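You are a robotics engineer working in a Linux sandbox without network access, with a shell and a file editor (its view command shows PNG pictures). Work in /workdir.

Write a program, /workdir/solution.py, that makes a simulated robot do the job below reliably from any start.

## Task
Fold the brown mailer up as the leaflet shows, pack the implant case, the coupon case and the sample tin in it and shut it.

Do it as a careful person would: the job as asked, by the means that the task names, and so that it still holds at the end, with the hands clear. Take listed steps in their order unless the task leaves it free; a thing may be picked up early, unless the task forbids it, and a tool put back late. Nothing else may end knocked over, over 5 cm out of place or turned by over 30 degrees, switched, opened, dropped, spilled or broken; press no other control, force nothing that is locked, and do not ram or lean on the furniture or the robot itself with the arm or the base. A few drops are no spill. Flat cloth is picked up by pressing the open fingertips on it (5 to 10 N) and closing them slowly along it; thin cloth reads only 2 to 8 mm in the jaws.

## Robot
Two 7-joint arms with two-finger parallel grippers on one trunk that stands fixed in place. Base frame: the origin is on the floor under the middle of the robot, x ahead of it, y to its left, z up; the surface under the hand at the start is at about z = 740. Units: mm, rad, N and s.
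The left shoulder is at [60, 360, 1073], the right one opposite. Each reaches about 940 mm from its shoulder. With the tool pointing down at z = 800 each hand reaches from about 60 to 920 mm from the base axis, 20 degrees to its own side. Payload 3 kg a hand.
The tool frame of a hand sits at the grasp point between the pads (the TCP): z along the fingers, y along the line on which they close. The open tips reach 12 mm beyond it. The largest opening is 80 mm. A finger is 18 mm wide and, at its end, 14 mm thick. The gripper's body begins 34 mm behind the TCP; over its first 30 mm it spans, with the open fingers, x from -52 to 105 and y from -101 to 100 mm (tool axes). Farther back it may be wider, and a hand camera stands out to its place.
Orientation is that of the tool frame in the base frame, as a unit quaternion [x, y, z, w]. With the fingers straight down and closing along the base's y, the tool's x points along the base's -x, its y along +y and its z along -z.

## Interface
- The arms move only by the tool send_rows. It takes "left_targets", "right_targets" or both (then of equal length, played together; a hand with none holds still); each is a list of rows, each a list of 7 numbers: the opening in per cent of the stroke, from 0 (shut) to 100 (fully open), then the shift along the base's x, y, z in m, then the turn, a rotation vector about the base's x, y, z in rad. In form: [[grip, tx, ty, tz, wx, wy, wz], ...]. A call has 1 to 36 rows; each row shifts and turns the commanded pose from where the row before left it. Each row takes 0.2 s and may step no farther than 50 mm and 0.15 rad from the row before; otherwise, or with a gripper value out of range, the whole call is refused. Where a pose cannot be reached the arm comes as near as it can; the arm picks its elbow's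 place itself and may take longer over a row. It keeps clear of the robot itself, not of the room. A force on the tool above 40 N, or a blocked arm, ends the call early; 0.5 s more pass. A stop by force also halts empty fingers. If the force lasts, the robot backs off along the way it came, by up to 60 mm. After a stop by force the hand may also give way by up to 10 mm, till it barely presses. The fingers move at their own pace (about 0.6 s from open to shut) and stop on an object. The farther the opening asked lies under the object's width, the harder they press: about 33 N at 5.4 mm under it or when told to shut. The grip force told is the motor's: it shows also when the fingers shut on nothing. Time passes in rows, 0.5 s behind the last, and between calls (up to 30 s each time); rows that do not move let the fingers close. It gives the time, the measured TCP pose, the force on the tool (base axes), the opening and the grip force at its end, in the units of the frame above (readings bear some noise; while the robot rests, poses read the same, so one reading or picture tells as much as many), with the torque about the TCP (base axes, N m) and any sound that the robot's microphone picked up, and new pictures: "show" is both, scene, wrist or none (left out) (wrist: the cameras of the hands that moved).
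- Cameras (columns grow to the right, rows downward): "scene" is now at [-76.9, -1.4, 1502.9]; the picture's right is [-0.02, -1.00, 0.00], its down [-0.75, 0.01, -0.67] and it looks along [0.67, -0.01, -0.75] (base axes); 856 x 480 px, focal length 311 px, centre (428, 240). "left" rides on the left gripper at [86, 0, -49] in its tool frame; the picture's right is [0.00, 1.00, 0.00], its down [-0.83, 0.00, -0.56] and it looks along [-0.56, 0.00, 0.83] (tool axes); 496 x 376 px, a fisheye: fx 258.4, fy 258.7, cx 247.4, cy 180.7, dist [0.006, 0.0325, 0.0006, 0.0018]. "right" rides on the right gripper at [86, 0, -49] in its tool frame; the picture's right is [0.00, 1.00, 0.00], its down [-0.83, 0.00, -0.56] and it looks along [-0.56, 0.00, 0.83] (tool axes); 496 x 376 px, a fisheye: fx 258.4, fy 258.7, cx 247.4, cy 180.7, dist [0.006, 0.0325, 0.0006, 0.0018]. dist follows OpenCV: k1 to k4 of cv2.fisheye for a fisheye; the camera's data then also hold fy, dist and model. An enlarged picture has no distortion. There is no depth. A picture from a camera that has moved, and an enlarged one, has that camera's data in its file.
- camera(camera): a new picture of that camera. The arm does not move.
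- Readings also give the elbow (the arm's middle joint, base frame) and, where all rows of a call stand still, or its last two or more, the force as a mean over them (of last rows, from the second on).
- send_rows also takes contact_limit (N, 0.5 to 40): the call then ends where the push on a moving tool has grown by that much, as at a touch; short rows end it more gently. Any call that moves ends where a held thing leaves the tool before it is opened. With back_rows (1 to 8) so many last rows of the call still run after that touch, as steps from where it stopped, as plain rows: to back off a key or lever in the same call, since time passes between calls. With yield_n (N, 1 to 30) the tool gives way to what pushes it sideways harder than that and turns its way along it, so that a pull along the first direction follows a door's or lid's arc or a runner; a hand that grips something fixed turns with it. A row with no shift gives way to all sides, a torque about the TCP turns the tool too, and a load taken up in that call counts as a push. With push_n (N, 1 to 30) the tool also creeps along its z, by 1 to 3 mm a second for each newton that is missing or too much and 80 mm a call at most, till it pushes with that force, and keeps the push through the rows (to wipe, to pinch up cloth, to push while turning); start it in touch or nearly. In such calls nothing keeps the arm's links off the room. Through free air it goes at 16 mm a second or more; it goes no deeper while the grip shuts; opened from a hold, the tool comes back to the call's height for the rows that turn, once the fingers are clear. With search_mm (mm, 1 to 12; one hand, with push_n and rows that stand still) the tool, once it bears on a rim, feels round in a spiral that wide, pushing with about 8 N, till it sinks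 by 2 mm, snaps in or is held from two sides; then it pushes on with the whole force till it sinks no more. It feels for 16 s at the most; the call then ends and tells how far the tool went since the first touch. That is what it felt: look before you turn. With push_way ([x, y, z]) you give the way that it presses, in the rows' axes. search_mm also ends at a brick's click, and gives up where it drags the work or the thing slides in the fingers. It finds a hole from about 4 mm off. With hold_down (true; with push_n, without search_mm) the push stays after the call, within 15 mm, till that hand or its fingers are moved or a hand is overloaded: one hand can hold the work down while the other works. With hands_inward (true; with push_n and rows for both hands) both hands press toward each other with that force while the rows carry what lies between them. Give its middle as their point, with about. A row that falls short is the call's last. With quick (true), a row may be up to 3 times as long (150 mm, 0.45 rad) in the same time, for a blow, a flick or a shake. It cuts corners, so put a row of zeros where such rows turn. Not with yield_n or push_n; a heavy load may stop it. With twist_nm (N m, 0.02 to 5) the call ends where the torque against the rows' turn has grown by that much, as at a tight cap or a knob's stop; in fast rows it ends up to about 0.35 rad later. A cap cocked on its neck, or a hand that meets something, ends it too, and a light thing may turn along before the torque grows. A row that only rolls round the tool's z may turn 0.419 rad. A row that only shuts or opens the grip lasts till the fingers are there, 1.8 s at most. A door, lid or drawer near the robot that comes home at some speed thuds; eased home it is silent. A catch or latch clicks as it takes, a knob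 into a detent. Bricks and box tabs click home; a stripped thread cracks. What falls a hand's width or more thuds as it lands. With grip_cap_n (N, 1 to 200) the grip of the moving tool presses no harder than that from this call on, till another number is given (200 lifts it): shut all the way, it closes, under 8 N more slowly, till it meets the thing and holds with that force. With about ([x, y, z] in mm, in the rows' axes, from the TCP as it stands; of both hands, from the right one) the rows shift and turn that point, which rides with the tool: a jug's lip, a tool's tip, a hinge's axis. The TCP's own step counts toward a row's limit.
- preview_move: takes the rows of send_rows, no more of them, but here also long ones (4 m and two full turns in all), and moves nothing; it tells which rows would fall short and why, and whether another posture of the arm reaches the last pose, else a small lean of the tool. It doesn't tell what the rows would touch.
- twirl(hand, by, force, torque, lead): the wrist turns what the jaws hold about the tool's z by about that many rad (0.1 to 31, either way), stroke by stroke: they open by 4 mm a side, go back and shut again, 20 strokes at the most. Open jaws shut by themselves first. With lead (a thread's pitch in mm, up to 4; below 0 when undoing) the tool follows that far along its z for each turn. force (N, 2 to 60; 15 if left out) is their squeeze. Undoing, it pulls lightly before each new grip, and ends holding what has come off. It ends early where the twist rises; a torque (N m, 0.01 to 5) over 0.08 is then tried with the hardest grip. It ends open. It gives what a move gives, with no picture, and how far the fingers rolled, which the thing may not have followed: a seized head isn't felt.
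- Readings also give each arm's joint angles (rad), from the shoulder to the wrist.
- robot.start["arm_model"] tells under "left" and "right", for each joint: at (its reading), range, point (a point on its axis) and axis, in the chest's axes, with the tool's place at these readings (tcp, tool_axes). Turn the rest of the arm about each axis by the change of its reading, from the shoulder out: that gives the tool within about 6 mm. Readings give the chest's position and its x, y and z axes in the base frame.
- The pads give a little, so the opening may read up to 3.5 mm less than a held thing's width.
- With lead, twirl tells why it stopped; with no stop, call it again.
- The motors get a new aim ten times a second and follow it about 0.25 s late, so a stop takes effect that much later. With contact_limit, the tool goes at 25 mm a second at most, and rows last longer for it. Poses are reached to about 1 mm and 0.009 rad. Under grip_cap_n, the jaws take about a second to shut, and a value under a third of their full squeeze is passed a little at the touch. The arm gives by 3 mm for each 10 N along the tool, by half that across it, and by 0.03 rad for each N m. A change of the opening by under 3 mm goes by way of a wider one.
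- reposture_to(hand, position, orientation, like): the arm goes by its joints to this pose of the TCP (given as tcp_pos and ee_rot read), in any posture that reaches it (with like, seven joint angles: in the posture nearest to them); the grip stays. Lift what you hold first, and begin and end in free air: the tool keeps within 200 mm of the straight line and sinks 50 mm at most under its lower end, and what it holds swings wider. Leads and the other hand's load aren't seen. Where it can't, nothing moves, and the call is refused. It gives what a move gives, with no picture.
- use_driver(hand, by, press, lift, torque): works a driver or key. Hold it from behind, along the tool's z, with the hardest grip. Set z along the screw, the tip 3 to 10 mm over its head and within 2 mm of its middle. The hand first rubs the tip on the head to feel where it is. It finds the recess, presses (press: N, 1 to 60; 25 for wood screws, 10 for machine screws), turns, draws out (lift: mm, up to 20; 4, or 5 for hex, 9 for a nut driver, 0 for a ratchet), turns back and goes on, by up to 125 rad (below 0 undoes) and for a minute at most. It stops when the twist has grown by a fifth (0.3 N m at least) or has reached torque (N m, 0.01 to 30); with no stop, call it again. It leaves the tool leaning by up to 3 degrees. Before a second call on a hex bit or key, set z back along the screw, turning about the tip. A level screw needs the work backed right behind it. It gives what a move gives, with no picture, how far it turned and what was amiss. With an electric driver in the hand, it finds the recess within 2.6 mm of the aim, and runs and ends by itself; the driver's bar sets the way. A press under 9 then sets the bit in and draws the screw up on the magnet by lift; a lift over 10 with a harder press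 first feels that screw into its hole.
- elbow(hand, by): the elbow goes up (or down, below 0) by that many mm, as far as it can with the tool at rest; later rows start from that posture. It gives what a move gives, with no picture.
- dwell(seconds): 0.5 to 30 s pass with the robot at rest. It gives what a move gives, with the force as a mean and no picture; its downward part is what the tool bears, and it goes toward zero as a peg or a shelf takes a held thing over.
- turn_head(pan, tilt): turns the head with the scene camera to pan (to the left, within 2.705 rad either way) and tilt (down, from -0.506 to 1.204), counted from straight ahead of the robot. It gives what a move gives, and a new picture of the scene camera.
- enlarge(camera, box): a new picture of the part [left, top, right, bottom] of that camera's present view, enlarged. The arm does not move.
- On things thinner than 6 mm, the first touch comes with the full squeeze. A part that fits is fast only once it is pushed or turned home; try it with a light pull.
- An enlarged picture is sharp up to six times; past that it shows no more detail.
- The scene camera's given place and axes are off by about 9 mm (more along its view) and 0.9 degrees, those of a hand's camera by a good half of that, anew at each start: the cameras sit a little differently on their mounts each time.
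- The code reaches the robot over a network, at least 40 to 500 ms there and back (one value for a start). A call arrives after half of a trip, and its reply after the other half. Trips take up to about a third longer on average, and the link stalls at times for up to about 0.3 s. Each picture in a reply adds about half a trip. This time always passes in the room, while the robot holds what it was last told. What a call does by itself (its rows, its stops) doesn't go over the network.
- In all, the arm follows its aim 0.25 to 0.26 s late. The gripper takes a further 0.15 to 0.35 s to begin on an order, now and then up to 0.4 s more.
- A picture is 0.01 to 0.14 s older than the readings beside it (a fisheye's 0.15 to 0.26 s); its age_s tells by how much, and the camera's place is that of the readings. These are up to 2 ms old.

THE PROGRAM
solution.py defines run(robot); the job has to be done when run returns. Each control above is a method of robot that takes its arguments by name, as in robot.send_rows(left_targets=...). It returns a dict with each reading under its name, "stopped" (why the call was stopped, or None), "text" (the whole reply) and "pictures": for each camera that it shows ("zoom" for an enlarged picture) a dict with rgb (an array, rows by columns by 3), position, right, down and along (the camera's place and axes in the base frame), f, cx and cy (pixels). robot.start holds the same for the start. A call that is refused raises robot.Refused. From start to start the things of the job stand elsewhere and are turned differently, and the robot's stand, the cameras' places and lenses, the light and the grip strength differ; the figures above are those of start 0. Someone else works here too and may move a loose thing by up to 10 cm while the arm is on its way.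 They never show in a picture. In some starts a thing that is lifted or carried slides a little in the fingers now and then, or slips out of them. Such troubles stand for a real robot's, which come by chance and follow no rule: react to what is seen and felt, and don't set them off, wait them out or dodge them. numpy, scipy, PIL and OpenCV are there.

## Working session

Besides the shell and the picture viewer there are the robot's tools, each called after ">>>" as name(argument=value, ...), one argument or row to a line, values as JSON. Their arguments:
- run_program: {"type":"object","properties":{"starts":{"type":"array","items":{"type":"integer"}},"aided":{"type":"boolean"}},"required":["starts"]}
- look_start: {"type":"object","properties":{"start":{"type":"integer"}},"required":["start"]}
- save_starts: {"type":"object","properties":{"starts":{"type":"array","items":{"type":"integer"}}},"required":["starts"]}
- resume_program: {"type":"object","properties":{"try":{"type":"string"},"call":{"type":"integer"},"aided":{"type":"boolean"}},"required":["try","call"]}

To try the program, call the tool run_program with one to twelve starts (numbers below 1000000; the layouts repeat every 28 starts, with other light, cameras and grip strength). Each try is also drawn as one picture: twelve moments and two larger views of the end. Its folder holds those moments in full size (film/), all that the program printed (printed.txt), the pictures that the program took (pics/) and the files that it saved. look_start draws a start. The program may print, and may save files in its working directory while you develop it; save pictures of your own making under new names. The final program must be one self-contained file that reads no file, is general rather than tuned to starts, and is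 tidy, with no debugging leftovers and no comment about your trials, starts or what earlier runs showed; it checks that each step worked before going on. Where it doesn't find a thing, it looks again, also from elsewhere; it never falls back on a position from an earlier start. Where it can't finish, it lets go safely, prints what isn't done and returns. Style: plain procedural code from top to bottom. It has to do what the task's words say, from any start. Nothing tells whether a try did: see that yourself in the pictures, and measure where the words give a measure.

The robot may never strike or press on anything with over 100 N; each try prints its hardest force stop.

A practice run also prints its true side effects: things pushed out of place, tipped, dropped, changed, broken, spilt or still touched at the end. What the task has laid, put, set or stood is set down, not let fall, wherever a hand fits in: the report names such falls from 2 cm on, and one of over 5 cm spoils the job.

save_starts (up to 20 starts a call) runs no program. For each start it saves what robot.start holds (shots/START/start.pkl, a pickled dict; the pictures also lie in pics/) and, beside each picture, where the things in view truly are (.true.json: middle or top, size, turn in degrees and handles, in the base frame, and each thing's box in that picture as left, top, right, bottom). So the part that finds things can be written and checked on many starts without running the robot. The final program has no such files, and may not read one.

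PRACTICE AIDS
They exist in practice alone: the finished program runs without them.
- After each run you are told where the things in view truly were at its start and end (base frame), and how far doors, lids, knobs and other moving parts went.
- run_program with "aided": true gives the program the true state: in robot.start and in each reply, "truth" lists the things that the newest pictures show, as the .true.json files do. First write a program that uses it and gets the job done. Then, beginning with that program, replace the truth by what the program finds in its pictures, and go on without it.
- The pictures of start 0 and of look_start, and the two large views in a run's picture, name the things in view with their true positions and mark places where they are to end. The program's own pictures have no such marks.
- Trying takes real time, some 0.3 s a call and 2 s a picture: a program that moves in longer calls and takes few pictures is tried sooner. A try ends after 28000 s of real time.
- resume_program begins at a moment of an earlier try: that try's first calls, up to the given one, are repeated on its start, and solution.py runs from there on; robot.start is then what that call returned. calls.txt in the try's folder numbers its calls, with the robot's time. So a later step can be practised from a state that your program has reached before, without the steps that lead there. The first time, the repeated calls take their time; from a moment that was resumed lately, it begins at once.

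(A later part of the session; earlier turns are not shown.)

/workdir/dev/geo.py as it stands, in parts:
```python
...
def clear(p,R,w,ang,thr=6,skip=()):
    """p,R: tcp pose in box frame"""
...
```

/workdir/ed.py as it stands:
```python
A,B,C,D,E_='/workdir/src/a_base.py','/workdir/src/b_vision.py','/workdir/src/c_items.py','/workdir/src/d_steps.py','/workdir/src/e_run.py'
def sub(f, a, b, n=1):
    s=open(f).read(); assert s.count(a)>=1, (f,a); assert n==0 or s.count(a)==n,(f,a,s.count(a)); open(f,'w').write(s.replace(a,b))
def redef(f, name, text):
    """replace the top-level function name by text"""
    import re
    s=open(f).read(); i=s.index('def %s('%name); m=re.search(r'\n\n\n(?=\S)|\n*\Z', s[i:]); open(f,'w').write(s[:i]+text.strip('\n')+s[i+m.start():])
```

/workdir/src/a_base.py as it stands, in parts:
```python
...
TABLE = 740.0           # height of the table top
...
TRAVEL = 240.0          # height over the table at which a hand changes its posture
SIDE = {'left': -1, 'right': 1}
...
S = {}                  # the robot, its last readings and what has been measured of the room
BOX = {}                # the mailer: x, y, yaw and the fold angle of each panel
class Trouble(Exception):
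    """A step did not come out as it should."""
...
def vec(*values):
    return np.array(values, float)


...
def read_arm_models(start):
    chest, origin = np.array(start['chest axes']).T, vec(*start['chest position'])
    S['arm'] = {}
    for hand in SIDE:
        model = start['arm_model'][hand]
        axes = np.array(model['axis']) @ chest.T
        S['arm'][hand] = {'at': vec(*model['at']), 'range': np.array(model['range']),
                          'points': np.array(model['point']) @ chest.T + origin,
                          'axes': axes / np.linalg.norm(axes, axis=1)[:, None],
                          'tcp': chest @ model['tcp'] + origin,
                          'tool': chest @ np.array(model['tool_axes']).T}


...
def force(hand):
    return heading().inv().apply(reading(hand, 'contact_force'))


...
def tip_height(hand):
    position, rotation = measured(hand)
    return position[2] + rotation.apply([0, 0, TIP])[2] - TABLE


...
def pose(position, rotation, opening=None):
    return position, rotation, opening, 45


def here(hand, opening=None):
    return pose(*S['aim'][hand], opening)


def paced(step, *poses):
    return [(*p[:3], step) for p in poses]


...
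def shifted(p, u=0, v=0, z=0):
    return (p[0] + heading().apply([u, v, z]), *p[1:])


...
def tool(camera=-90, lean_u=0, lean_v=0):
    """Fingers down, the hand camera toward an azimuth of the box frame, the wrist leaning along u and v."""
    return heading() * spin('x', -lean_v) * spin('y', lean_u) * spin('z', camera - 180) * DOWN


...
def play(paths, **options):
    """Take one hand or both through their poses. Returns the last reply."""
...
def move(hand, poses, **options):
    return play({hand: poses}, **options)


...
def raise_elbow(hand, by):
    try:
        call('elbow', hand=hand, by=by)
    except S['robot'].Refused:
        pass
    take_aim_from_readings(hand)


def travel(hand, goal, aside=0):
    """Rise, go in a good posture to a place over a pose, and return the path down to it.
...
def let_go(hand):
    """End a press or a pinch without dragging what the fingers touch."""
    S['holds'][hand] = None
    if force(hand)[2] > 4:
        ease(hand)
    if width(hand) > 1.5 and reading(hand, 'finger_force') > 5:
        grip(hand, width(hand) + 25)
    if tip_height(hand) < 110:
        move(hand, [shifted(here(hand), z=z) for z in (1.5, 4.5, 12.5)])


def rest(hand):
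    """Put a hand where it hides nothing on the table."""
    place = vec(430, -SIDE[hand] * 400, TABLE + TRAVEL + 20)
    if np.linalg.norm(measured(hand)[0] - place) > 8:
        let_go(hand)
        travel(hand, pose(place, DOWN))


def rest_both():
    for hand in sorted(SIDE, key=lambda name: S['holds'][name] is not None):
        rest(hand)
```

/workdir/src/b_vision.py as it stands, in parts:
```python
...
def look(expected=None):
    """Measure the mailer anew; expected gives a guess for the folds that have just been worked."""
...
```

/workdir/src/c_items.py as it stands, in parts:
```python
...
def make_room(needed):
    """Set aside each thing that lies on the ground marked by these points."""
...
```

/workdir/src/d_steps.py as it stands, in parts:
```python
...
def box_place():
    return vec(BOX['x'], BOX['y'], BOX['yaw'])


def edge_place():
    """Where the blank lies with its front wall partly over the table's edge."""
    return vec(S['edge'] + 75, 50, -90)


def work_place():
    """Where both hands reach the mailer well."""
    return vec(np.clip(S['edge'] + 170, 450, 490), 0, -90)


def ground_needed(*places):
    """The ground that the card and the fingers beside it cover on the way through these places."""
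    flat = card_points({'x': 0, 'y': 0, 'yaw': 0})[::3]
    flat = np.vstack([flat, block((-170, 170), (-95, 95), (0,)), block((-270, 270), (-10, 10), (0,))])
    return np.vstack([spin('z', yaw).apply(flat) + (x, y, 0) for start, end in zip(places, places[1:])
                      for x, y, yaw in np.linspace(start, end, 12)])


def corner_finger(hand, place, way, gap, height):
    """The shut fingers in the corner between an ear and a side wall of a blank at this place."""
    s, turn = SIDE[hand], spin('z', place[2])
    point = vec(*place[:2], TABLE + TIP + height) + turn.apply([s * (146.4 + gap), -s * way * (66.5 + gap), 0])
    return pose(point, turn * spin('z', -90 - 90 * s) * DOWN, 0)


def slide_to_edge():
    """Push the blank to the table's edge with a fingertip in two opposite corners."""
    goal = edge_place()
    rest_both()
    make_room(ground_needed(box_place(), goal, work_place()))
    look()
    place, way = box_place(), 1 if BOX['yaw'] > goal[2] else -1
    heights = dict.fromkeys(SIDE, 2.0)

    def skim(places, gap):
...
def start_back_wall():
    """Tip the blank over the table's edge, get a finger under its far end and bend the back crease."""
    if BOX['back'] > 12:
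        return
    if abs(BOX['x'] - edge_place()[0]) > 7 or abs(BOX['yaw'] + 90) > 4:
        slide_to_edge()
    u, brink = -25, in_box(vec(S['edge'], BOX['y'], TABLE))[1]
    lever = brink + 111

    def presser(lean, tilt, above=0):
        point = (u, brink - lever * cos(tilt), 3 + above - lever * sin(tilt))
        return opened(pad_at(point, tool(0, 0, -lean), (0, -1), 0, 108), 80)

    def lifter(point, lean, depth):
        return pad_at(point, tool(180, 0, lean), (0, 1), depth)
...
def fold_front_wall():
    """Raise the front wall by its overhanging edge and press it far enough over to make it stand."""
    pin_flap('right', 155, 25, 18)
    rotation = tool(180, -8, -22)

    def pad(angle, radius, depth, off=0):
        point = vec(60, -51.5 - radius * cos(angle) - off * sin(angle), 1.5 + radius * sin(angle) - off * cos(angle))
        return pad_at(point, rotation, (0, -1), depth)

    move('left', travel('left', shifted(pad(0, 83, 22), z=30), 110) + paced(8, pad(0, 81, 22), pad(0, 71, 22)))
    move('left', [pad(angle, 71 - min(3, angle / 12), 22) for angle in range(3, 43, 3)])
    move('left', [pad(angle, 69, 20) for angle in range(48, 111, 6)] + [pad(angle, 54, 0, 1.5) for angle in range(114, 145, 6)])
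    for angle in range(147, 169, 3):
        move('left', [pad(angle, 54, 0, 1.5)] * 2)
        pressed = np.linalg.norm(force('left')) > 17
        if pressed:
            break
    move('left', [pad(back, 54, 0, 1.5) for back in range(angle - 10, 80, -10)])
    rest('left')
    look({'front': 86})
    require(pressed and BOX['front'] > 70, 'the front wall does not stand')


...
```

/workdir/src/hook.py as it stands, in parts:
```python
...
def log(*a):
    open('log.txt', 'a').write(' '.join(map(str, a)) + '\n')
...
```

>>> run_program(
  starts=[0,1,13],
  aided=true,
)

```text
start 0: the program ran to its end; ended at 188 s after 95 calls; force stops 0; side effects: none; picture: runs/091_start0/film.png
truly, at the start (base frame, mm): brown mailer middle [605.0, -52.0, 741.0], turned -137.0 degrees; implant case middle [514.0, 335.0, 749.0], turned -148.0 degrees; brown mailer inside top [608.0, -55.0, 743.0], turned -137.0 degrees; coupon case middle [526.0, -368.0, 748.0], turned -28.0 degrees; sample tin middle [550.0, -275.0, 749.0], turned -90.0 degrees; brown mailer left front ear middle [631.0, 87.0, 741.0], turned to -0.0 degrees (shut 90.0, open 0.0); brown mailer front wall middle [547.0, 11.0, 741.0], turned to 0.0 degrees (shut 90.0, open 0.0); brown mailer left outer wall middle [699.0, 35.0, 741.0], turned to -0.0 degrees (shut 90.0, open 0.0); brown mailer left wall top middle [727.0, 61.0, 741.0], turned to -0.0 degrees (shut 90.0, open 0.0); brown mailer right lid wing middle [642.0, -249.0, 741.0], turned to 0.0 degrees (shut 90.0, open 0.0); brown mailer left inner wall middle [754.0, 86.0, 741.0], turned to -0.0 degrees (shut 90.0, open 0.0); brown mailer right back ear middle [580.0, -190.0, 741.0], turned to 0.0 degrees (shut 90.0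, open 0.0); brown mailer right front ear middle [465.0, -66.0, 741.0], turned to -0.0 degrees (shut 90.0, open 0.0); brown mailer left back ear middle [746.0, -37.0, 741.0], turned to 0.0 degrees (shut 90.0, open 0.0); brown mailer tuck flap middle [776.0, -236.0, 741.0], turned to -0.0 degrees (shut 90.0, open 0.0); brown mailer lid middle [721.0, -177.0, 741.0], turned to -0.0 degrees (shut 90.0, open 0.0)
truly, at the end (base frame, mm): brown mailer middle [491.0, 46.0, 759.0], turned -94.0 degrees; implant case middle [633.0, 409.0, 749.0], turned 180.0 degrees; brown mailer inside top [495.0, 46.0, 759.0], turned -94.0 degrees; coupon case middle [526.0, -368.0, 748.0], turned -28.0 degrees; sample tin middle [656.0, -365.0, 749.0], turned -120.0 degrees; brown mailer right front ear middle [407.0, -61.0, 793.0], turned to 0.1 degrees (shut 90.0, open 0.0); brown mailer front wall middle [414.0, 51.0, 794.0], turned to 13.6 degrees (shut 90.0, open 0.0); brown mailer right outer wall middle [482.0, -82.0, 759.0], turned to -0.0 degrees (shut 90.0, open 0.0); brown mailer right wall top middle [480.0, -120.0, 759.0], turned to 1.1 degrees (shut 90.0, open 0.0); brown mailer right inner wall middle [478.0, -156.0, 760.0], turned to 1.2 degrees (shut 90.0, open 0.0); brown mailer left front ear middle [423.0, 164.0, 793.0], turned to 0.2 degrees (shut 90.0, open 0.0); brown mailer right back ear middle [565.0, -72.0, 742.0], turned to 1.3 degrees (shut 90.0, open 0.0); brown mailer back wall middle [574.0, 40.0, 742.0], turned to 19.2 degrees (shut 90.0, open 0.0); brown mailer left outer wall middle [500.0, 174.0, 759.0], turned to 0.4 degrees (shut 90.0, open 0.0); brown mailer left back ear middle [580.0, 153.0, 742.0], turned to 0.0 degrees (shut 90.0, open 0.0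); brown mailer left wall top middle [503.0, 211.0, 759.0], turned to -0.1 degrees (shut 90.0, open 0.0)
truly, parts that move: brown mailer left front ear turns from 90 (shut) to 0 (open) degrees: -0 at the start, -0 to 0.7 on the way, 0.2 at the end; brown mailer front wall turns from 90 (shut) to 0 (open) degrees: 0 at the start, -5.8 to 30.9 on the way, 13.6 at the end; brown mailer left outer wall turns from 90 (shut) to 0 (open) degrees: -0 at the start, -0.1 to 0.4 on the way, 0.4 at the end; brown mailer left wall top turns from 90 (shut) to 0 (open) degrees: -0 at the start, -0.1 to -0 on the way, -0.1 at the end; brown mailer right lid wing turns from 90 (shut) to 0 (open) degrees: 0 at the start, 0 to 0 on the way, 0 at the end; brown mailer left inner wall turns from 90 (shut) to 0 (open) degrees: -0 at the start, -0 to -0 on the way, -0 at the end; brown mailer right back ear turns from 90 (shut) to 0 (open) degrees: 0 at the start, 0 to 1.4 on the way, 1.3 at the end; brown mailer right front ear turns from 90 (shut) to 0 (open) degrees: -0 at the start, -0 to 0.1 on the way, 0.1 at the end
Trying to fold the front wall: a pose was out of reach.
Not done: I could not fold the front wall (a pose was out of reach), nor do the steps after it.
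The left hand could not be taken clear.

start 1: the program ran to its end; ended at 210 s after 108 calls; force stops 0; side effects: none; picture: runs/091_start1/film.png
truly, at the start (base frame, mm): brown mailer middle [415.0, 44.0, 741.0], turned -87.0 degrees; implant case middle [334.0, 316.0, 749.0], turned 72.0 degrees; brown mailer inside top [419.0, 45.0, 743.0], turned -87.0 degrees; coupon case middle [433.0, -270.0, 748.0], turned 51.0 degrees; sample tin middle [537.0, -147.0, 749.0], turned -161.0 degrees; brown mailer right inner wall middle [425.0, -158.0, 741.0], turned to -0.0 degrees (shut 90.0, open 0.0); brown mailer right wall top middle [424.0, -121.0, 741.0], turned to -0.0 degrees (shut 90.0, open 0.0); brown mailer right back ear middle [505.0, -64.0, 741.0], turned to 0.0 degrees (shut 90.0, open 0.0); brown mailer right outer wall middle [422.0, -83.0, 741.0], turned to -0.0 degrees (shut 90.0, open 0.0); brown mailer right lid wing middle [590.0, -54.0, 741.0], turned to 0.0 degrees (shut 90.0, open 0.0); brown mailer left lid wing middle [579.0, 160.0, 741.0], turned to 0.0 degrees (shut 90.0, open 0.0); brown mailer left back ear middle [494.0, 161.0, 741.0], turned to 0.0 degrees (shut 90.0, open 0.0); brown mailer right front ear middle [336.0, -72.0, 741.0], turned to -0.0 degrees (shut 90.0, open 0.0); brown mailer tuck flap middle [666.0, 57.0, 741.0], turned to -0.0 degrees (shut 90.0, open 0.0); brown mailer lid middle [585.0, 53.0, 741.0], turned to -0.0 degrees (shut 90.0, open 0.0); brown mailer left inner wall middle [405.0, 247.0, 741.0], turned to -0.0 degrees (shut 90.0, open 0.0)
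truly, at the end (base frame, mm): brown mailer middle [351.0, 44.0, 759.0], turned -95.0 degrees; implant case middle [439.0, 395.0, 749.0], turned -1.0 degrees; brown mailer inside top [355.0, 43.0, 759.0], turned -95.0 degrees; coupon case middle [441.0, -382.0, 748.0], turned 0.0 degrees; sample tin middle [581.0, -245.0, 749.0], turned -161.0 degrees; brown mailer right front ear middle [268.0, -62.0, 799.0], turned to 0.7 degrees (shut 90.0, open 0.0); brown mailer front wall middle [277.0, 51.0, 799.0], turned to 23.6 degrees (shut 90.0, open 0.0); brown mailer right outer wall middle [339.0, -84.0, 759.0], turned to -0.0 degrees (shut 90.0, open 0.0); brown mailer right wall top middle [335.0, -121.0, 759.0], turned to 1.0 degrees (shut 90.0, open 0.0); brown mailer right inner wall middle [332.0, -158.0, 760.0], turned to 1.2 degrees (shut 90.0, open 0.0); brown mailer left front ear middle [289.0, 163.0, 798.0], turned to 0.1 degrees (shut 90.0, open 0.0); brown mailer right back ear middle [421.0, -76.0, 742.0], turned to 1.2 degrees (shut 90.0, open 0.0); brown mailer back wall middle [434.0, 36.0, 742.0], turned to 19.3 degrees (shut 90.0, open 0.0); brown mailer left outer wall middle [363.0, 171.0, 759.0], turned to 0.4 degrees (shut 90.0, open 0.0); brown mailer left back ear middle [443.0, 148.0, 742.0], turned to 0.1 degrees (shut 90.0, open 0.0); brown mailer left wall top middle [367.0, 209.0, 759.0], turned to 0.0 degrees (shut 90.0, open 0.0)
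truly, parts that move: brown mailer right inner wall turns from 90 (shut) to 0 (open) degrees: -0 at the start, -0 to 1.2 on the way, 1.2 at the end; brown mailer right wall top turns from 90 (shut) to 0 (open) degrees: -0 at the start, -0 to 3.5 on the way, 1 at the end; brown mailer right back ear turns from 90 (shut) to 0 (open) degrees: 0 at the start, 0 to 1.2 on the way, 1.2 at the end; brown mailer right outer wall turns from 90 (shut) to 0 (open) degrees: -0 at the start, -3.9 to 0.6 on the way, -0 at the end; brown mailer right lid wing turns from 90 (shut) to 0 (open) degrees: 0 at the start, 0 to 0.2 on the way, 0.2 at the end; brown mailer left lid wing turns from 90 (shut) to 0 (open) degrees: 0 at the start, 0 to 0 on the way, 0 at the end; brown mailer left back ear turns from 90 (shut) to 0 (open) degrees: 0 at the start, 0 to 0.1 on the way, 0.1 at the end; brown mailer right front ear turns from 90 (shut) to 0 (open) degrees: -0 at the start, -0 to 0.7 on the way, 0.7 at the end
Trying to fold the front wall: a pose was out of reach.
Not done: I could not fold the front wall (a pose was out of reach), nor do the steps after it.
The left hand could not be taken clear.

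start 13: the program ran to its end; ended at 185 s after 100 calls; force stops 0; side effects: none; picture: runs/091_start13/film.png
truly, at the start (base frame, mm): brown mailer middle [507.0, 42.0, 741.0], turned -115.0 degrees; implant case middle [521.0, 401.0, 749.0], turned -108.0 degrees; brown mailer inside top [511.0, 40.0, 743.0], turned -115.0 degrees; coupon case middle [466.0, -266.0, 748.0], turned -75.0 degrees; sample tin middle [633.0, -331.0, 749.0], turned -96.0 degrees; brown mailer left wall top middle [577.0, 193.0, 741.0], turned to -0.0 degrees (shut 90.0, open 0.0); brown mailer left inner wall middle [592.0, 226.0, 741.0], turned to -0.0 degrees (shut 90.0, open 0.0); brown mailer left outer wall middle [561.0, 158.0, 741.0], turned to -0.0 degrees (shut 90.0, open 0.0); brown mailer left back ear middle [631.0, 109.0, 741.0], turned to 0.0 degrees (shut 90.0, open 0.0); brown mailer left front ear middle [478.0, 180.0, 741.0], turned to -0.0 degrees (shut 90.0, open 0.0); brown mailer left lid wing middle [706.0, 68.0, 741.0], turned to 0.0 degrees (shut 90.0, open 0.0); brown mailer right lid wing middle [616.0, -127.0, 741.0], turned to 0.0 degrees (shut 90.0, open 0.0); brown mailer back wall middle [585.0, 6.0, 741.0], turned to -0.0 degrees (shut 90.0, open 0.0); brown mailer front wall middle [429.0, 78.0, 741.0], turned to 0.0 degrees (shut 90.0, open 0.0); brown mailer lid middle [662.0, -30.0, 741.0], turned to -0.0 degrees (shut 90.0, open 0.0); brown mailer right back ear middle [536.0, -96.0, 741.0], turned to 0.0 degrees (shut 90.0, open 0.0)
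truly, at the end (base frame, mm): brown mailer middle [444.0, 49.0, 759.0], turned -95.0 degrees; implant case middle [521.0, 401.0, 749.0], turned -108.0 degrees; brown mailer inside top [449.0, 48.0, 759.0], turned -95.0 degrees; coupon case middle [465.0, -380.0, 748.0], turned 1.0 degrees; sample tin middle [633.0, -331.0, 749.0], turned -96.0 degrees; brown mailer right front ear middle [360.0, -57.0, 796.0], turned to 0.4 degrees (shut 90.0, open 0.0); brown mailer front wall middle [369.0, 55.0, 797.0], turned to 17.3 degrees (shut 90.0, open 0.0); brown mailer right outer wall middle [433.0, -79.0, 759.0], turned to -0.0 degrees (shut 90.0, open 0.0); brown mailer right wall top middle [430.0, -117.0, 759.0], turned to 0.8 degrees (shut 90.0, open 0.0); brown mailer right inner wall middle [427.0, -153.0, 760.0], turned to 1.2 degrees (shut 90.0, open 0.0); brown mailer left front ear middle [380.0, 167.0, 796.0], turned to 0.1 degrees (shut 90.0, open 0.0); brown mailer right back ear middle [516.0, -71.0, 742.0], turned to 1.2 degrees (shut 90.0, open 0.0); brown mailer back wall middle [527.0, 41.0, 742.0], turned to 19.6 degrees (shut 90.0, open 0.0); brown mailer left outer wall middle [456.0, 176.0, 759.0], turned to 0.3 degrees (shut 90.0, open 0.0); brown mailer left back ear middle [535.0, 154.0, 742.0], turned to 0.1 degrees (shut 90.0, open 0.0); brown mailer left wall top middle [459.0, 214.0, 759.0], turned to -0.0 degrees (shut 90.0, open 0.0)
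truly, parts that move: brown mailer left wall top turns from 90 (shut) to 0 (open) degrees: -0 at the start, -0 to -0 on the way, -0 at the end; brown mailer left inner wall turns from 90 (shut) to 0 (open) degrees: -0 at the start, -0 to -0 on the way, -0 at the end; brown mailer left outer wall turns from 90 (shut) to 0 (open) degrees: -0 at the start, -0.2 to 0.3 on the way, 0.3 at the end; brown mailer left back ear turns from 90 (shut) to 0 (open) degrees: 0 at the start, 0 to 0.1 on the way, 0.1 at the end; brown mailer left front ear turns from 90 (shut) to 0 (open) degrees: -0 at the start, -0.1 to 0.1 on the way, 0.1 at the end; brown mailer left lid wing turns from 90 (shut) to 0 (open) degrees: 0 at the start, 0 to 0.1 on the way, 0.1 at the end; brown mailer right lid wing turns from 90 (shut) to 0 (open) degrees: 0 at the start, 0 to 0 on the way, 0 at the end; brown mailer back wall turns from 90 (shut) to 0 (open) degrees: -0 at the start, -2.9 to 56.3 on the way, 19.6 at the end
Trying to slide the blank to the table's edge: the mailer does not look as it should.
Trying to fold the front wall: a pose was out of reach.
Not done: I could not fold the front wall (a pose was out of reach), nor do the steps after it.
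The left hand could not be taken clear.
```

```bash
cd /workdir && W=330 ./lg 091_start0 4 | sed -n 7,40p;  W=200 ./lg 091_start13 2 3 | grep -v item | grep -B8 -A4 '!!' | head -30; ls runs/091_start0/film
```

```text
 share 0.87/298 at 472 51 -90 err u1 v-1.2 yaw0.5 B=19/20
#87 fold_front_wall:1061 repost |l [-46.6 -90.6 228.8] F[-0.2 0.7 -1. ] w80.1 |r [154.6 0.4 4.9] F[1.3 -4.9 24. ] w59.7
#88 fold_front_wall:1061 |l [63. -77.8 -3.6] F[-0. 0.2 -0.2] w80.1 |r [154.7 0.5 4.9] F[-0.8 -4.5 23. ] w59.7
#89 fold_front_wall:1062 |l [62.1 -64.5 36.1] F[-3.6 -7.2 0. ] w80.1 |r [154.7 2.3 4.7] F[0.4 -1.2 25.2] w59.7 > ['left hand out of reach, approached as far as the arm can: row 13 (row 13: the arm would meet the other arm; short by 3 mm and 0 rad)']
 !! a pose was out of reach
 !! a pose was out of reach
 !! a pose was out of reach
#94 rise:350 |l [62.7 -61.2 37.8] F[-0.2 0.1 0.2] w79.8 |r [156.2 -0. 228.3] F[-0.7 0.9 -0.1] w59.6
00_0s.png
01_15s.png
02_34s.png
03_45s.png
04_62s.png
05_73s.png
06_94s.png
07_105s.png
08_128s.png
09_142s.png
10_169s.png
11_188s.png
```

View /workdir/runs/091_start0/film/11_188s.png

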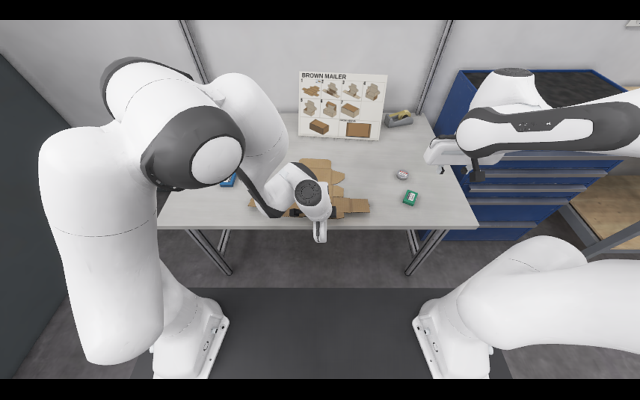

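```bash
cd /workdir && grep -n "look\b\|share\|!!\|== step" runs/091_start13/log.txt | cut -c1-200 | head -20; tail -12 runs/091_start0/calls.txt | cut -c1-250
```

```text
1:== step 1 find the blank and the things call 0 real 0
18:== step 2 slide the blank to the table's edge call 13 real 20
45:#29 t=52 look:644 enlarg 
46:     share 0.84/406 at 507 42 -115 err u0.5 v-0.0 yaw-0.0  
57:#40 t=77 look:644 enlarg 
58:     share 0.83/254 at 438 62 -97 err u-0.0 v0.5 yaw0.2  
60:#42 t=81 look:644 enlarg 
61:#43 t=81 look:644 enlarg 
62:#44 t=81 look:644 enlarg 
63:     share 0.27/249 at 420 50 -90 err u-3.0 v-1.0 yaw0.0 tilt5 F=-4/0
71:#52 t=95 look:644 enlarg 
72:     share 0.85/420 at 419 54 -90 err u0.7 v0.7 yaw-0.1  
77:#54 t=95 look:644 enlarg 
78:     share 0.85/422 at 419 54 -90 err u0.6 v0.5 yaw-0.1  
94:#70 t=120 look:644 enlarg 
95:     share 0.85/420 at 419 54 -90 err u0.7 v0.5 yaw-0.1  
96:== step 3 start the back crease call 70 real 100
108:#82 t=150 look:644 enlarg 
109:     share 0.92/241 at 419 54 -90 err u0.4 v0.6 yaw-0.1  B=20/21
110:== step 4 fold the front wall call 82 real 134
84 167.4 s send_rows
85 169.0 s send_rows
86 169.2 s enlarge
87 171.1 s reposture_to
88 174.7 s send_rows
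89 178.0 s send_rows
90 179.0 s send_rows
91 180.1 s send_rows
92 181.5 s send_rows
93 182.8 s send_rows
94 185.0 s send_rows
95 188.1 s reposture_to
```

```bash
cd /workdir && sed -n 47,94p runs/091_start13/log.txt | grep -v item | sed -e 's/ t=[0-9]*//' -e 's/  */ /g' | cut -c1-150 | grep -v "rise\|rest\|enlarg"
```

```text
#30 slide_to_edge:983 repost |l [-154.4 -74.7 227.7] F[ 0.6 0.6 -0.3] w79.8 |r [434. 116.7 247.5] F[ 0.5 -1.4 0. ] w68.5
#31 slide_to_edge:983 repost |l [-154.5 -74.8 227.6] F[0.8 0.6 0. ] w79.8 |r [154.2 74.8 227.6] F[ 0.1 -0.4 -0.2] w68.5
#32 slide_to_edge:983 |l [-156. -73.8 10.9] F[-0.2 -0.7 -0.1] w0.0 |r [153.8 72.4 8.5] F[ 0.7 -0.6 0.8] w0.0
#33 slide_to_edge:985 |l [-154.6 -74.1 3.1] F[ 0.5 0.7 -0.2] w0.0 |r [153.4 73.8 1.6] F[ 0.3 -0.1 -0.6] w0.0
#34 slide_to_edge:985 |l [-153.7 -75.2 1.9] F[0.3 0.5 0.2] w0.0 |r [154.4 74.4 1.7] F[-0.4 -0.5 -0.1] w0.0
#35 slide_to_edge:985 |l [-155. -74.9 0.8] F[ 0.1 0.5 -0.4] w0.0 |r [154.3 74.4 1.6] F[ 0.6 0.5 -0.5] w0.0
#36 slide_to_edge:985 |l [-148.6 -68.2 0.3] F[-0.2 0.4 -0.1] w0.0 |r [148. 67.4 1.1] F[ 0.3 0. -0.4] w0.0
#37 slide_to_edge:985 |l [-149. -67.4 1.8] F[-0.9 -0.5 -0.5] w0.0 |r [148.2 67.6 2.4] F[ 0.5 0.3 -0.3] w0.0
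#38 slide_to_edge:992 |l [-112. -146. 3.] F[-0. 0.1 3.8] w0.0 |r [145.4 56.5 1.8] F[ 0.2 -0.4 0.6] w0.0
#39 slide_to_edge:992 |l [ -75.1 -207.3 2.9] F[-2.2 1.3 7.4] w0.0 |r [135.5 42.7 2. ] F[-0.4 1. -0.6] w0.0
 share 0.83/254 at 438 62 -97 err u-0.0 v0.5 yaw0.2 
#41 slide_to_edge:992 |l [ -98.2 -137.2 -0.1] F[-0.5 0.9 4.2] w0.0 |r [155.5 69. 0.9] F[-0.4 0.5 -0.8] w0.0
 share 0.27/249 at 420 50 -90 err u-3.0 v-1.0 yaw0.0 tilt5 F=-4/0
#45 let_go:408 |l [-126.7 -105.4 1.5] F[0.3 0.2 3.5] w0.0 |r [150.8 67.6 0.9] F[-0.9 0.4 1.1] w0.0
#46 let_go:412 |l [-125.9 -104.9 12.2] F[-0.2 -0.3 0.1] w0.0 |r [150.8 67.7 0.8] F[-0.7 -0.4 -0.1] w0.0
#49 let_go:412 |l [-350. 10.1 247.5] F[-0.1 0.4 -0.3] w0.0 |r [150.8 67.6 13.4] F[ 0.4 -0.3 -0.6] w0.0
 share 0.85/420 at 419 54 -90 err u0.7 v0.7 yaw-0.1 
 share 0.85/422 at 419 54 -90 err u0.6 v0.5 yaw-0.1 
#55 slide_to_edge:983 repost |l [-154.1 74.4 227.3] F[-0.5 0.5 0.2] w0.0 |r [453.7 9.5 248.1] F[-0. -0.1 -0.1] w0.0
#56 slide_to_edge:983 repost |l [-154.5 74.3 227.5] F[ 0.1 -0.4 0.4] w0.0 |r [153.9 -74.4 227.4] F[-0.1 -0.2 0.6] w0.0
#57 slide_to_edge:983 |l [-154.5 74.5 10.5] F[ 0.1 -0.4 1.6] w0.0 |r [154.1 -73.5 10.3] F[-0.4 0.1 1. ] w0.0
#58 slide_to_edge:985 |l [-156. 74.9 2.9] F[-0.4 -0.4 -0.1] w0.0 |r [154.1 -72.2 2.5] F[ 1.2 -0.2 0.2] w0.0
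#59 slide_to_edge:985 |l [-154.8 73.6 2.1] F[0.8 1. 0.4] w0.0 |r [154. -72.8 1.6] F[-0.4 0.7 -0.8] w0.0
#60 slide_to_edge:985 |l [-155. 74.4 1.3] F[-0.3 0. 0. ] w0.0 |r [154.1 -73.7 1.8] F[0. 0.7 0.5] w0.0
#61 slide_to_edge:985 |l [-148.2 68.2 1.2] F[-0.3 -0.1 0. ] w0.0 |r [148.2 -68.5 1.7] F[ 0.3 0.6 -0.3] w0.0
#62 slide_to_edge:985 |l [-148.2 68.2 1.2] F[-0.6 -0.3 0. ] w0.0 |r [148.1 -68.6 0.4] F[ 0.6 -0.2 0.4] w0.0
#63 slide_to_edge:996 |l [-149.4 71. 13.7] F[0. 0.2 0.2] w0.0 |r [149.6 -70.5 15.7] F[0.2 0.6 0.3] w0.0
#64 let_go:412 |l [-150.4 69.9 26.3] F[0.1 0.3 0.5] w0.0 |r [149.5 -70.5 15.6] F[ 0.5 -0.8 0.9] w0.0
#67 let_go:412 |l [-346.3 11.1 247.9] F[ 0.2 0.4 -0.7] w0.0 |r [149.7 -70.5 26.4] F[ 0.4 0.3 -0.5] w0.0
```

```bash
cd /workdir && python3 - <<'E'
exec(open('/workdir/ed.py').read())
redef(A,'rise','''
def try_move(hand, poses):
    try:
        move(hand, poses)
    except Trouble:
        return False
    return True


def rise(hand):
    """Go up to the height for travelling. A cramped arm raises its elbow and then reaches farther out."""
    for ahead in (0, 0, 40, 60):
        position, rotation = S['aim'][hand]
        if position[2] > TABLE + TRAVEL - 15:
            return
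        if not try_move(hand, paced(30, pose(vec(position[0] + ahead, position[1], TABLE + TRAVEL), rotation))):
            raise_elbow(hand, 100)
''')
sub(A,"        move(hand, [shifted(here(hand), z=z) for z in (1.5, 4.5, 12.5)])","        try_move(hand, [shifted(here(hand), z=z) for z in (1.5, 4.5, 12.5)])")
redef(A,'rest_both','''
def rest_both(keep=()):
    """Take the free hand away first and then the one that holds, unless its hold is one to keep."""
    first, second = sorted(SIDE, key=lambda name: S['holds'][name] is not None)
    try:
        rest(first)
    except Trouble:
        rest(second)
        rest(first)
    if S['holds'][second] not in keep:
        rest(second)
''')
sub(E_,'''    for hand in sorted(SIDE, key=lambda name: S['holds'][name] is not None):
        if S['holds'][hand] not in (('flap', 155), ('flap', 195)):
            rest(hand)
''','''    rest_both(keep=(('flap', 155), ('flap', 195)))
''')
sub(E_,'''        for hand in SIDE:
            try:
                rest(hand)
            except (Trouble, robot.Refused):
                print(f'The {hand} hand could not be taken clear.')
''','''        try:
            rest_both()
        except (Trouble, robot.Refused):
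            print('A hand could not be taken clear.')
''')
redef(D,'slide_to_edge','''
def push_blank(goal):
    """Push the blank along the table with a fingertip in two opposite corners, until one rides up on it."""
    place, way = box_place(), 1 if BOX['yaw'] > goal[2] else -1
    heights = dict.fromkeys(SIDE, 1.6)

    def skim(places, gap):
        play({hand: paced(4, *(corner_finger(hand, p, way, gap, heights[hand]) for p in places)) for hand in SIDE})
        for hand in SIDE:
            heights[hand] += 0.5 * (1.1 - tip_height(hand))
        return not any(force(hand)[2] > 2.5 and tip_height(hand) > 2.2 for hand in SIDE)

    play({hand: travel(hand, corner_finger(hand, place, way, 8, 9)) for hand in SIDE})
    gripping = all(skim([place], gap) for gap in (8, 8, 8, 2, 2))
    for _ in range(4):
        error = goal - box_place()
        if not gripping or np.all(np.abs(error) < (4, 12, 2.5)):
            break
        count = int(max(np.linalg.norm(error[:2]) / 4, abs(error[2]) / 1.5)) + 1
        for steps in np.array_split(np.full((count, 3), error / count), (count + 11) // 12):
            gripping = skim(place + steps.cumsum(0), 2)
            place = place + steps.sum(0)
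            BOX.update(zip(('x', 'y', 'yaw'), box_place() + steps.sum(0)))
            if not gripping:
                break
        else:
            look()
    play({hand: [corner_finger(hand, place, way, gap, z) for gap, z in ((2, 4), (3, 8), (4, 14))] for hand in SIDE})


def slide_to_edge():
    for _ in range(5):
        rest_both()
        look()
        if np.all(np.abs(edge_place() - box_place()) < (7, 25, 4)):
            return
        make_room(ground_needed(box_place(), edge_place(), work_place()))
        push_blank(edge_place())
    raise Trouble("the blank is not at the table's edge")
''')
sub(D,'''    if abs(BOX['x'] - edge_place()[0]) > 7 or abs(BOX['yaw'] + 90) > 4:
        slide_to_edge()
''','''    slide_to_edge()
''')
sub(D,"rotation = tool(180, -8, -22)","rotation = tool(180, -13, -22)")
sub(D,"point = vec(60, -51.5 - radius","point = vec(52, -51.5 - radius")
E
./mk resume 091_start0 4
```

```text
091_start0 call 78 fold the front wall
```

>>> resume_program(
  try="091_start0",
  call=78,
  aided=true,
)

```text
start 0: the program ran to its end; ended at 834 s after 310 calls; force stops 0; side effects: none; picture: runs/092_start0/film.png
truly, at the start (base frame, mm): brown mailer middle [605.0, -52.0, 741.0], turned -137.0 degrees; implant case middle [514.0, 335.0, 749.0], turned -148.0 degrees; brown mailer inside top [608.0, -55.0, 743.0], turned -137.0 degrees; coupon case middle [526.0, -368.0, 748.0], turned -28.0 degrees; sample tin middle [550.0, -275.0, 749.0], turned -90.0 degrees; brown mailer left front ear middle [631.0, 87.0, 741.0], turned to -0.0 degrees (shut 90.0, open 0.0); brown mailer front wall middle [547.0, 11.0, 741.0], turned to 0.0 degrees (shut 90.0, open 0.0); brown mailer left outer wall middle [699.0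, 35.0, 741.0], turned to -0.0 degrees (shut 90.0, open 0.0); brown mailer left wall top middle [727.0, 61.0, 741.0], turned to -0.0 degrees (shut 90.0, open 0.0); brown mailer right lid wing middle [642.0, -249.0, 741.0], turned to 0.0 degrees (shut 90.0, open 0.0); brown mailer left inner wall middle [754.0, 86.0, 741.0], turned to -0.0 degrees (shut 90.0, open 0.0); brown mailer right back ear middle [580.0, -190.0, 741.0], turned to 0.0 degrees (shut 90.0, open 0.0); brown mailer right front ear middle [465.0, -66.0, 741.0], turned to -0.0 degrees (shut 90.0, open 0.0); brown mailer left back ear middle [746.0, -37.0, 741.0], turned to 0.0 degrees (shut 90.0, open 0.0); brown mailer tuck flap middle [776.0, -236.0, 741.0], turned to -0.0 degrees (shut 90.0, open 0.0); brown mailer lid middle [721.0, -177.0, 741.0], turned to -0.0 degrees (shut 90.0, open 0.0)
truly, at the end (base frame, mm): brown mailer middle [502.0, 4.0, 741.0], turned -93.0 degrees; implant case middle [504.0, 29.0, 752.0], turned 177.0 degrees; brown mailer inside top [506.0, 4.0, 743.0], turned -93.0 degrees; coupon case middle [503.0, -25.0, 751.0], turned -4.0 degrees; sample tin middle [507.0, 23.0, 770.0], turned -123.0 degrees; brown mailer left wall top middle [507.0, 94.0, 811.0], turned to 90.3 degrees (shut 90.0, open 0.0); brown mailer right wall top middle [498.0, -86.0, 810.0], turned to 91.3 degrees (shut 90.0, open 0.0); brown mailer left front ear middle [474.0, 96.0, 777.0], turned to 89.4 degrees (shut 90.0, open 0.0); brown mailer left outer wall middle [507.0, 97.0, 776.0], turned to 89.6 degrees (shut 90.0, open 0.0); brown mailer left lid wing middle [507.0, 86.0, 786.0], turned to 89.3 degrees (shut 90.0, open 0.0); brown mailer right front ear middle [465.0, -84.0, 777.0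], turned to 89.4 degrees (shut 90.0, open 0.0); brown mailer right outer wall middle [498.0, -89.0, 776.0], turned to 89.6 degrees (shut 90.0, open 0.0); brown mailer left inner wall middle [506.0, 90.0, 777.0], turned to 89.1 degrees (shut 90.0, open 0.0); brown mailer right inner wall middle [498.0, -82.0, 777.0], turned to 88.1 degrees (shut 90.0, open 0.0); brown mailer right lid wing middle [499.0, -72.0, 787.0], turned to 103.2 degrees (shut 90.0, open 0.0); brown mailer right back ear middle [526.0, -87.0, 774.0], turned to 89.5 degrees (shut 90.0, open 0.0)
truly, parts that move: brown mailer left front ear turns from 90 (shut) to 0 (open) degrees: -0 at the start, -22.8 to 172 on the way, 89.4 at the end; brown mailer front wall turns from 90 (shut) to 0 (open) degrees: 0 at the start, -5.7 to 147.3 on the way, 83.8 at the end; brown mailer left outer wall turns from 90 (shut) to 0 (open) degrees: -0 at the start, -2 to 90.3 on the way, 89.6 at the end; brown mailer left wall top turns from 90 (shut) to 0 (open) degrees: -0 at the start, -0.5 to 92.9 on the way, 90.3 at the end; brown mailer right lid wing turns from 90 (shut) to 0 (open) degrees: 0 at the start, 0 to 172 on the way, 103.2 at the end; brown mailer left inner wall turns from 90 (shut) to 0 (open) degrees: -0 at the start, -0 to 112.2 on the way, 89.1 at the end; brown mailer right back ear turns from 90 (shut) to 0 (open) degrees: 0 at the start, -2.8 to 142.2 on the way, 89.5 at the end; brown mailer right front ear turns from 90 (shut) to 0 (open) degrees: -0 at the start, -22.8 to 172 on the way, 89.4 at the end
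The mailer is folded, packed and shut.
```

View /workdir/runs/092_start0/film.png

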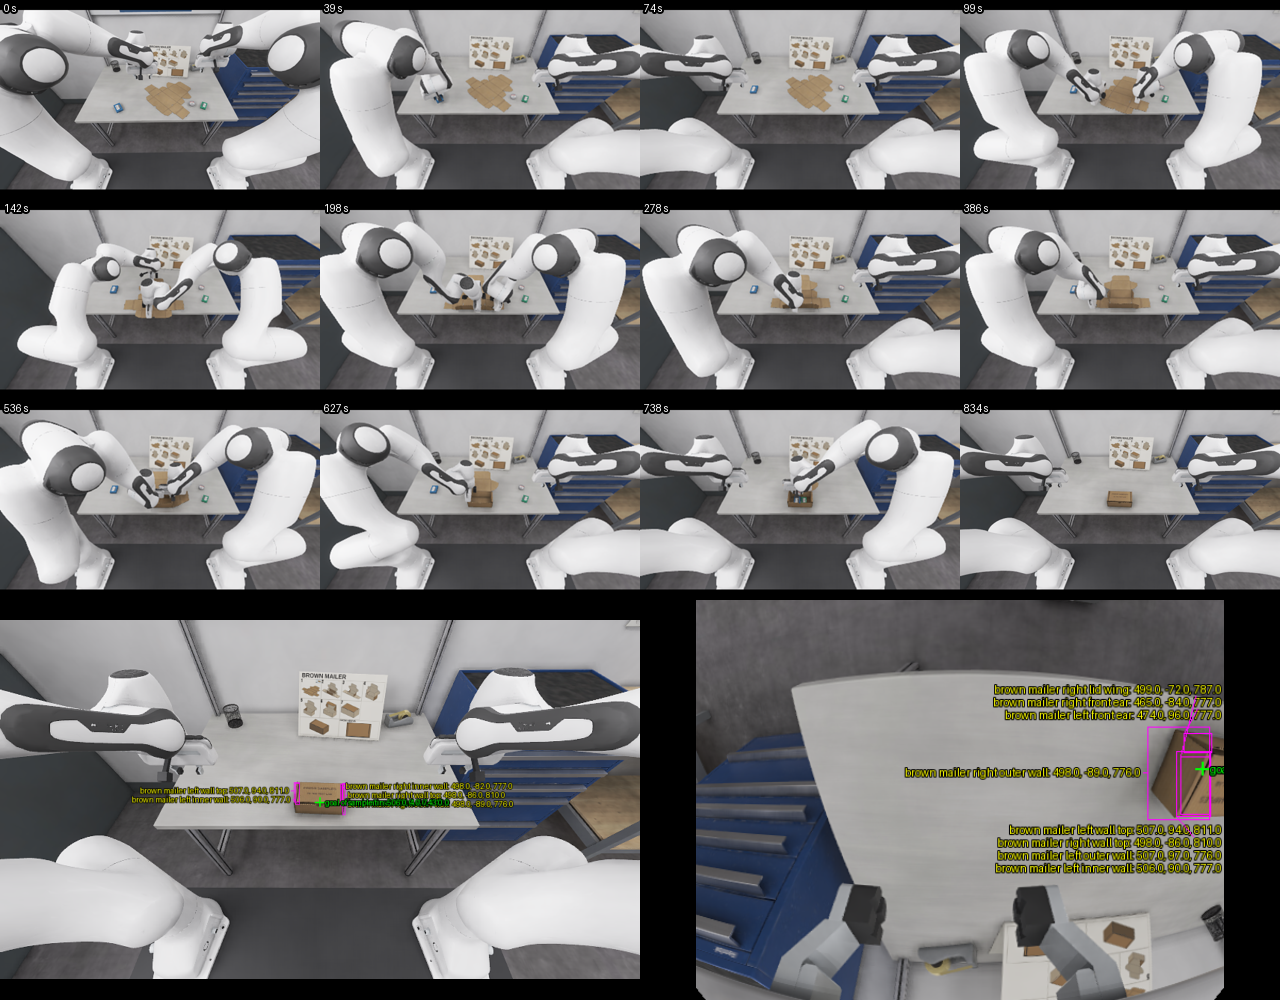

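```bash
cd /workdir; cat > sm <<'E'
#!/bin/sh
# sm RUN [FROM] : summary of a log
for d in runs/$1*; do echo "#### $d"; sed -n "/^== step ${2:-1} /,\$p" $d/log.txt | grep -e '^== step' -e share -e '!!' -e REFUSED -e stopped -e 'out of reach' | sed -e 's/ t=[0-9]*//' -e 's/  */ /g' -e 's/|l .* > / > /' -e 's/real [0-9]*//' | cut -c1-${W:-230}; done
E
chmod +x sm; ./sm 092 4
```

```text
#### runs/092_start0
== step 4 fold the front wall call 78 
 share 0.87/308 at 472 51 -90 err u0.3 v-1.2 yaw0.3 B=19/20
#97 try_move:345  > ['left hand out of reach, approached as far as the arm can: row 1 (row 1: the arm would meet the other arm; short by 20.0 mm and 0.0 rad)']
 !! a pose was out of reach
#98 raise_elbow:363 elbow  > ['left hand out of reach, approached as far as the arm can: row 1']
#99 try_move:345  > ['left hand out of reach, approached as far as the arm can: row 1 (row 1: the arm would meet the other arm; short by 27.0 mm and 0.0 rad)']
 !! a pose was out of reach
#100 raise_elbow:363 elbow  > ['left hand out of reach, approached as far as the arm can: row 1']
#101 try_move:345  > ['left hand out of reach, approached as far as the arm can: row 1 (row 1: the arm would meet the other arm; short by 29.0 mm and 0.0 rad)']
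 !! a pose was out of reach
#102 raise_elbow:363 elbow  > ['left hand out of reach, approached as far as the arm can: row 1']
#103 try_move:345  > ['left hand out of reach, approached as far as the arm can: row 1 (row 1: the arm would meet the other arm; short by 30.0 mm and 0.0 rad)']
 !! a pose was out of reach
#104 raise_elbow:363 elbow  > ['left hand out of reach, approached as far as the arm can: row 1']
 share 0.86/275 at 477 51 -91 err u0.4 v-1.5 yaw0.2 F=83/93 B=19/19 eFL=-8/0 eFR=-8/0
== step 5 raise the back wall call 106 
 share 0.85/317 at 476 51 -91 err u0.2 v-1.2 yaw0.1 F=83/94 B=34/36 eFL=-8/0 eFR=-8/0
== step 6 fold the back wall call 113 
 share 0.88/281 at 473 51 -90 err u1.0 v-0.8 yaw0.1 F=83/94 B=63/61 Lid=-50/-47 eFL=-8/0 eFR=-8/0
== step 7 slide the mailer in from the edge call 127 
 share 0.87/423 at 492 -1 -90 err u0.0 v-0.7 yaw0.3 eFL=-8/0 eFR=-8/0
== step 8 fold the left back ear call 141 
 share 0.88/307 at 492 -1 -90 err u0.3 v-0.6 yaw0.3 F=83/95 B=58/59 Lid=-50/-50 eFL=-8/0 eFR=-8/0
 share 0.89/306 at 492 -1 -90 err u0.3 v-0.5 yaw0.2 F=83/95 B=54/56 Lid=-50/-50 eBL=72/73 eFR=-8/0
== step 9 fold the left front ear call 153 
 share 0.90/309 at 493 -1 -91 err u0.2 v-0.9 yaw0.5 F=83/96 B=54/56 Lid=-50/-51 eFL=94/97 eBL=72/73 eFR=-8/0
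== step 10 fold the right back ear call 164 
 share 0.87/380 at 493 -1 -90 err u-0.0 v-0.9 yaw0.5 F=83/96 B=54/55 Lid=-50/-50 eFL=94/97 eBL=72/73 eFR=-8/0
 share 0.86/369 at 493 -1 -91 err u-0.3 v-1.0 yaw0.5 F=83/97 B=55/56 Lid=-50/-50 eFL=94/97 eBL=72/72 eBR=73/73
== step 11 fold the right front ear call 180 
 share 0.88/368 at 493 -1 -91 err u0.8 v-0.9 yaw0.6 F=83/97 B=55/56 Lid=-50/-50 eFL=93/97 eBL=72/73 eFR=95/97 eBR=73/73
== step 12 start the left wall call 191 
 share 0.88/417 at 493 -1 -90 err u1.0 v-0.5 yaw0.5 eFL=93/97 eBL=72/73 eFR=95/97 eBR=73/73
 share 0.88/241 at 494 -2 -91 err u0.8 v-1.4 yaw-0.2 F=90/98 B=56/56 eFL=93/97 eBL=72/73 oL=36/37 eFR=95/97 eBR=73/73
== step 13 start the right wall call 212 
 share 0.88/415 at 494 -2 -91 err u0.6 v-1.1 yaw-0.2 eFL=93/97 eBL=72/73 oL=36/37 eFR=95/97 eBR=73/73
 share 0.81/234 at 497 -2 -91 err u-0.3 v-2.1 yaw-0.3 tilt1 F=89/98 B=56/57 eFL=93/97 eBL=72/73 oL=36/37 eFR=95/97 eBR=73/73 oR=35/36
== step 14 lock the left wall call 233 
 share 0.90/321 at 496 -1 -92 err u0.6 v-1.2 yaw0.7 F=83/99 B=66/67 Lid=-51/-51 eBL=72/73 eFR=94/97 eBR=89/89 oR=35/36
 share 0.85/396 at 498 -1 -92 err u-0.0 v-1.1 yaw0.0 eFL=90/90 oL=90/90 tL=81/81 iL=98/99 eFR=94/97 eBR=82/84 oR=34/35
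== step 15 lock the right wall call 266 
 share 0.87/356 at 500 1 -92 err u0.0 v-1.4 yaw-0.1 eFL=89/90 oL=90/90 tL=82/81 iL=98/99 eFR=89/82 eBR=89/84 oR=90/90 tR=82/81 iR=97/99
== step 16 seat the left wall call 292 
 share 0.86/353 at 500 2 -92 err u0.0 v-1.4 yaw-0.2 eFL=89/90 oL=90/90 tL=91/94 iL=88/85 eFR=89/82 eBR=89/84 oR=90/90 tR=82/81 iR=97/99
== step 17 seat the right wall call 302 
 share 0.86/356 at 500 2 -92 err u0.6 v-1.3 yaw-0.2 eFL=89/90 oL=90/90 tL=91/94 iL=88/85 eFR=89/82 eBR=89/83 oR=90/90 tR=91/94 iR=88/85
== step 18 pack the implant case call 312 
 share 0.86/356 at 500 2 -92 err u0.6 v-1.3 yaw-0.2 eFL=89/90 oL=90/90 tL=91/94 iL=88/85 eFR=89/82 eBR=89/83 oR=90/90 tR=91/94 iR=88/85
== step 19 pack the coupon case call 327 
 share 0.87/354 at 500 2 -92 err u0.6 v-1.3 yaw-0.2 eFL=89/90 oL=90/90 tL=91/94 iL=88/85 eFR=89/82 eBR=89/83 oR=90/90 tR=91/94 iR=88/85
== step 20 pack the sample tin call 342 
 share 0.87/355 at 500 2 -92 err u0.7 v-1.2 yaw-0.2 eFL=89/90 oL=90/90 tL=91/94 iL=88/85 eFR=89/82 eBR=89/84 oR=90/90 tR=91/94 iR=88/85
#355 set_down:896  > ["stopped in row 3 (right hand): the force on the tool changed by as much as was asked; the commanded pose now lies on the row's line, as far along as t"]
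== step 21 shut the lid call 359 
 share 0.86/353 at 500 2 -92 err u0.6 v-1.3 yaw-0.2 eFL=89/90 oL=90/90 tL=91/94 iL=88/85 eFR=89/81 eBR=89/84 oR=90/90 tR=91/94 iR=88/85
 share 0.96/224 at 503 4 -93 err u0.2 v-0.8 yaw0.0 eFL=89/90 eBL=90/90 wL=89/90 oL=90/90 tL=90/94 iL=89/85 eFR=89/82 wR=103/100 oR=90/90 tR=91/94 iR=88/85
```

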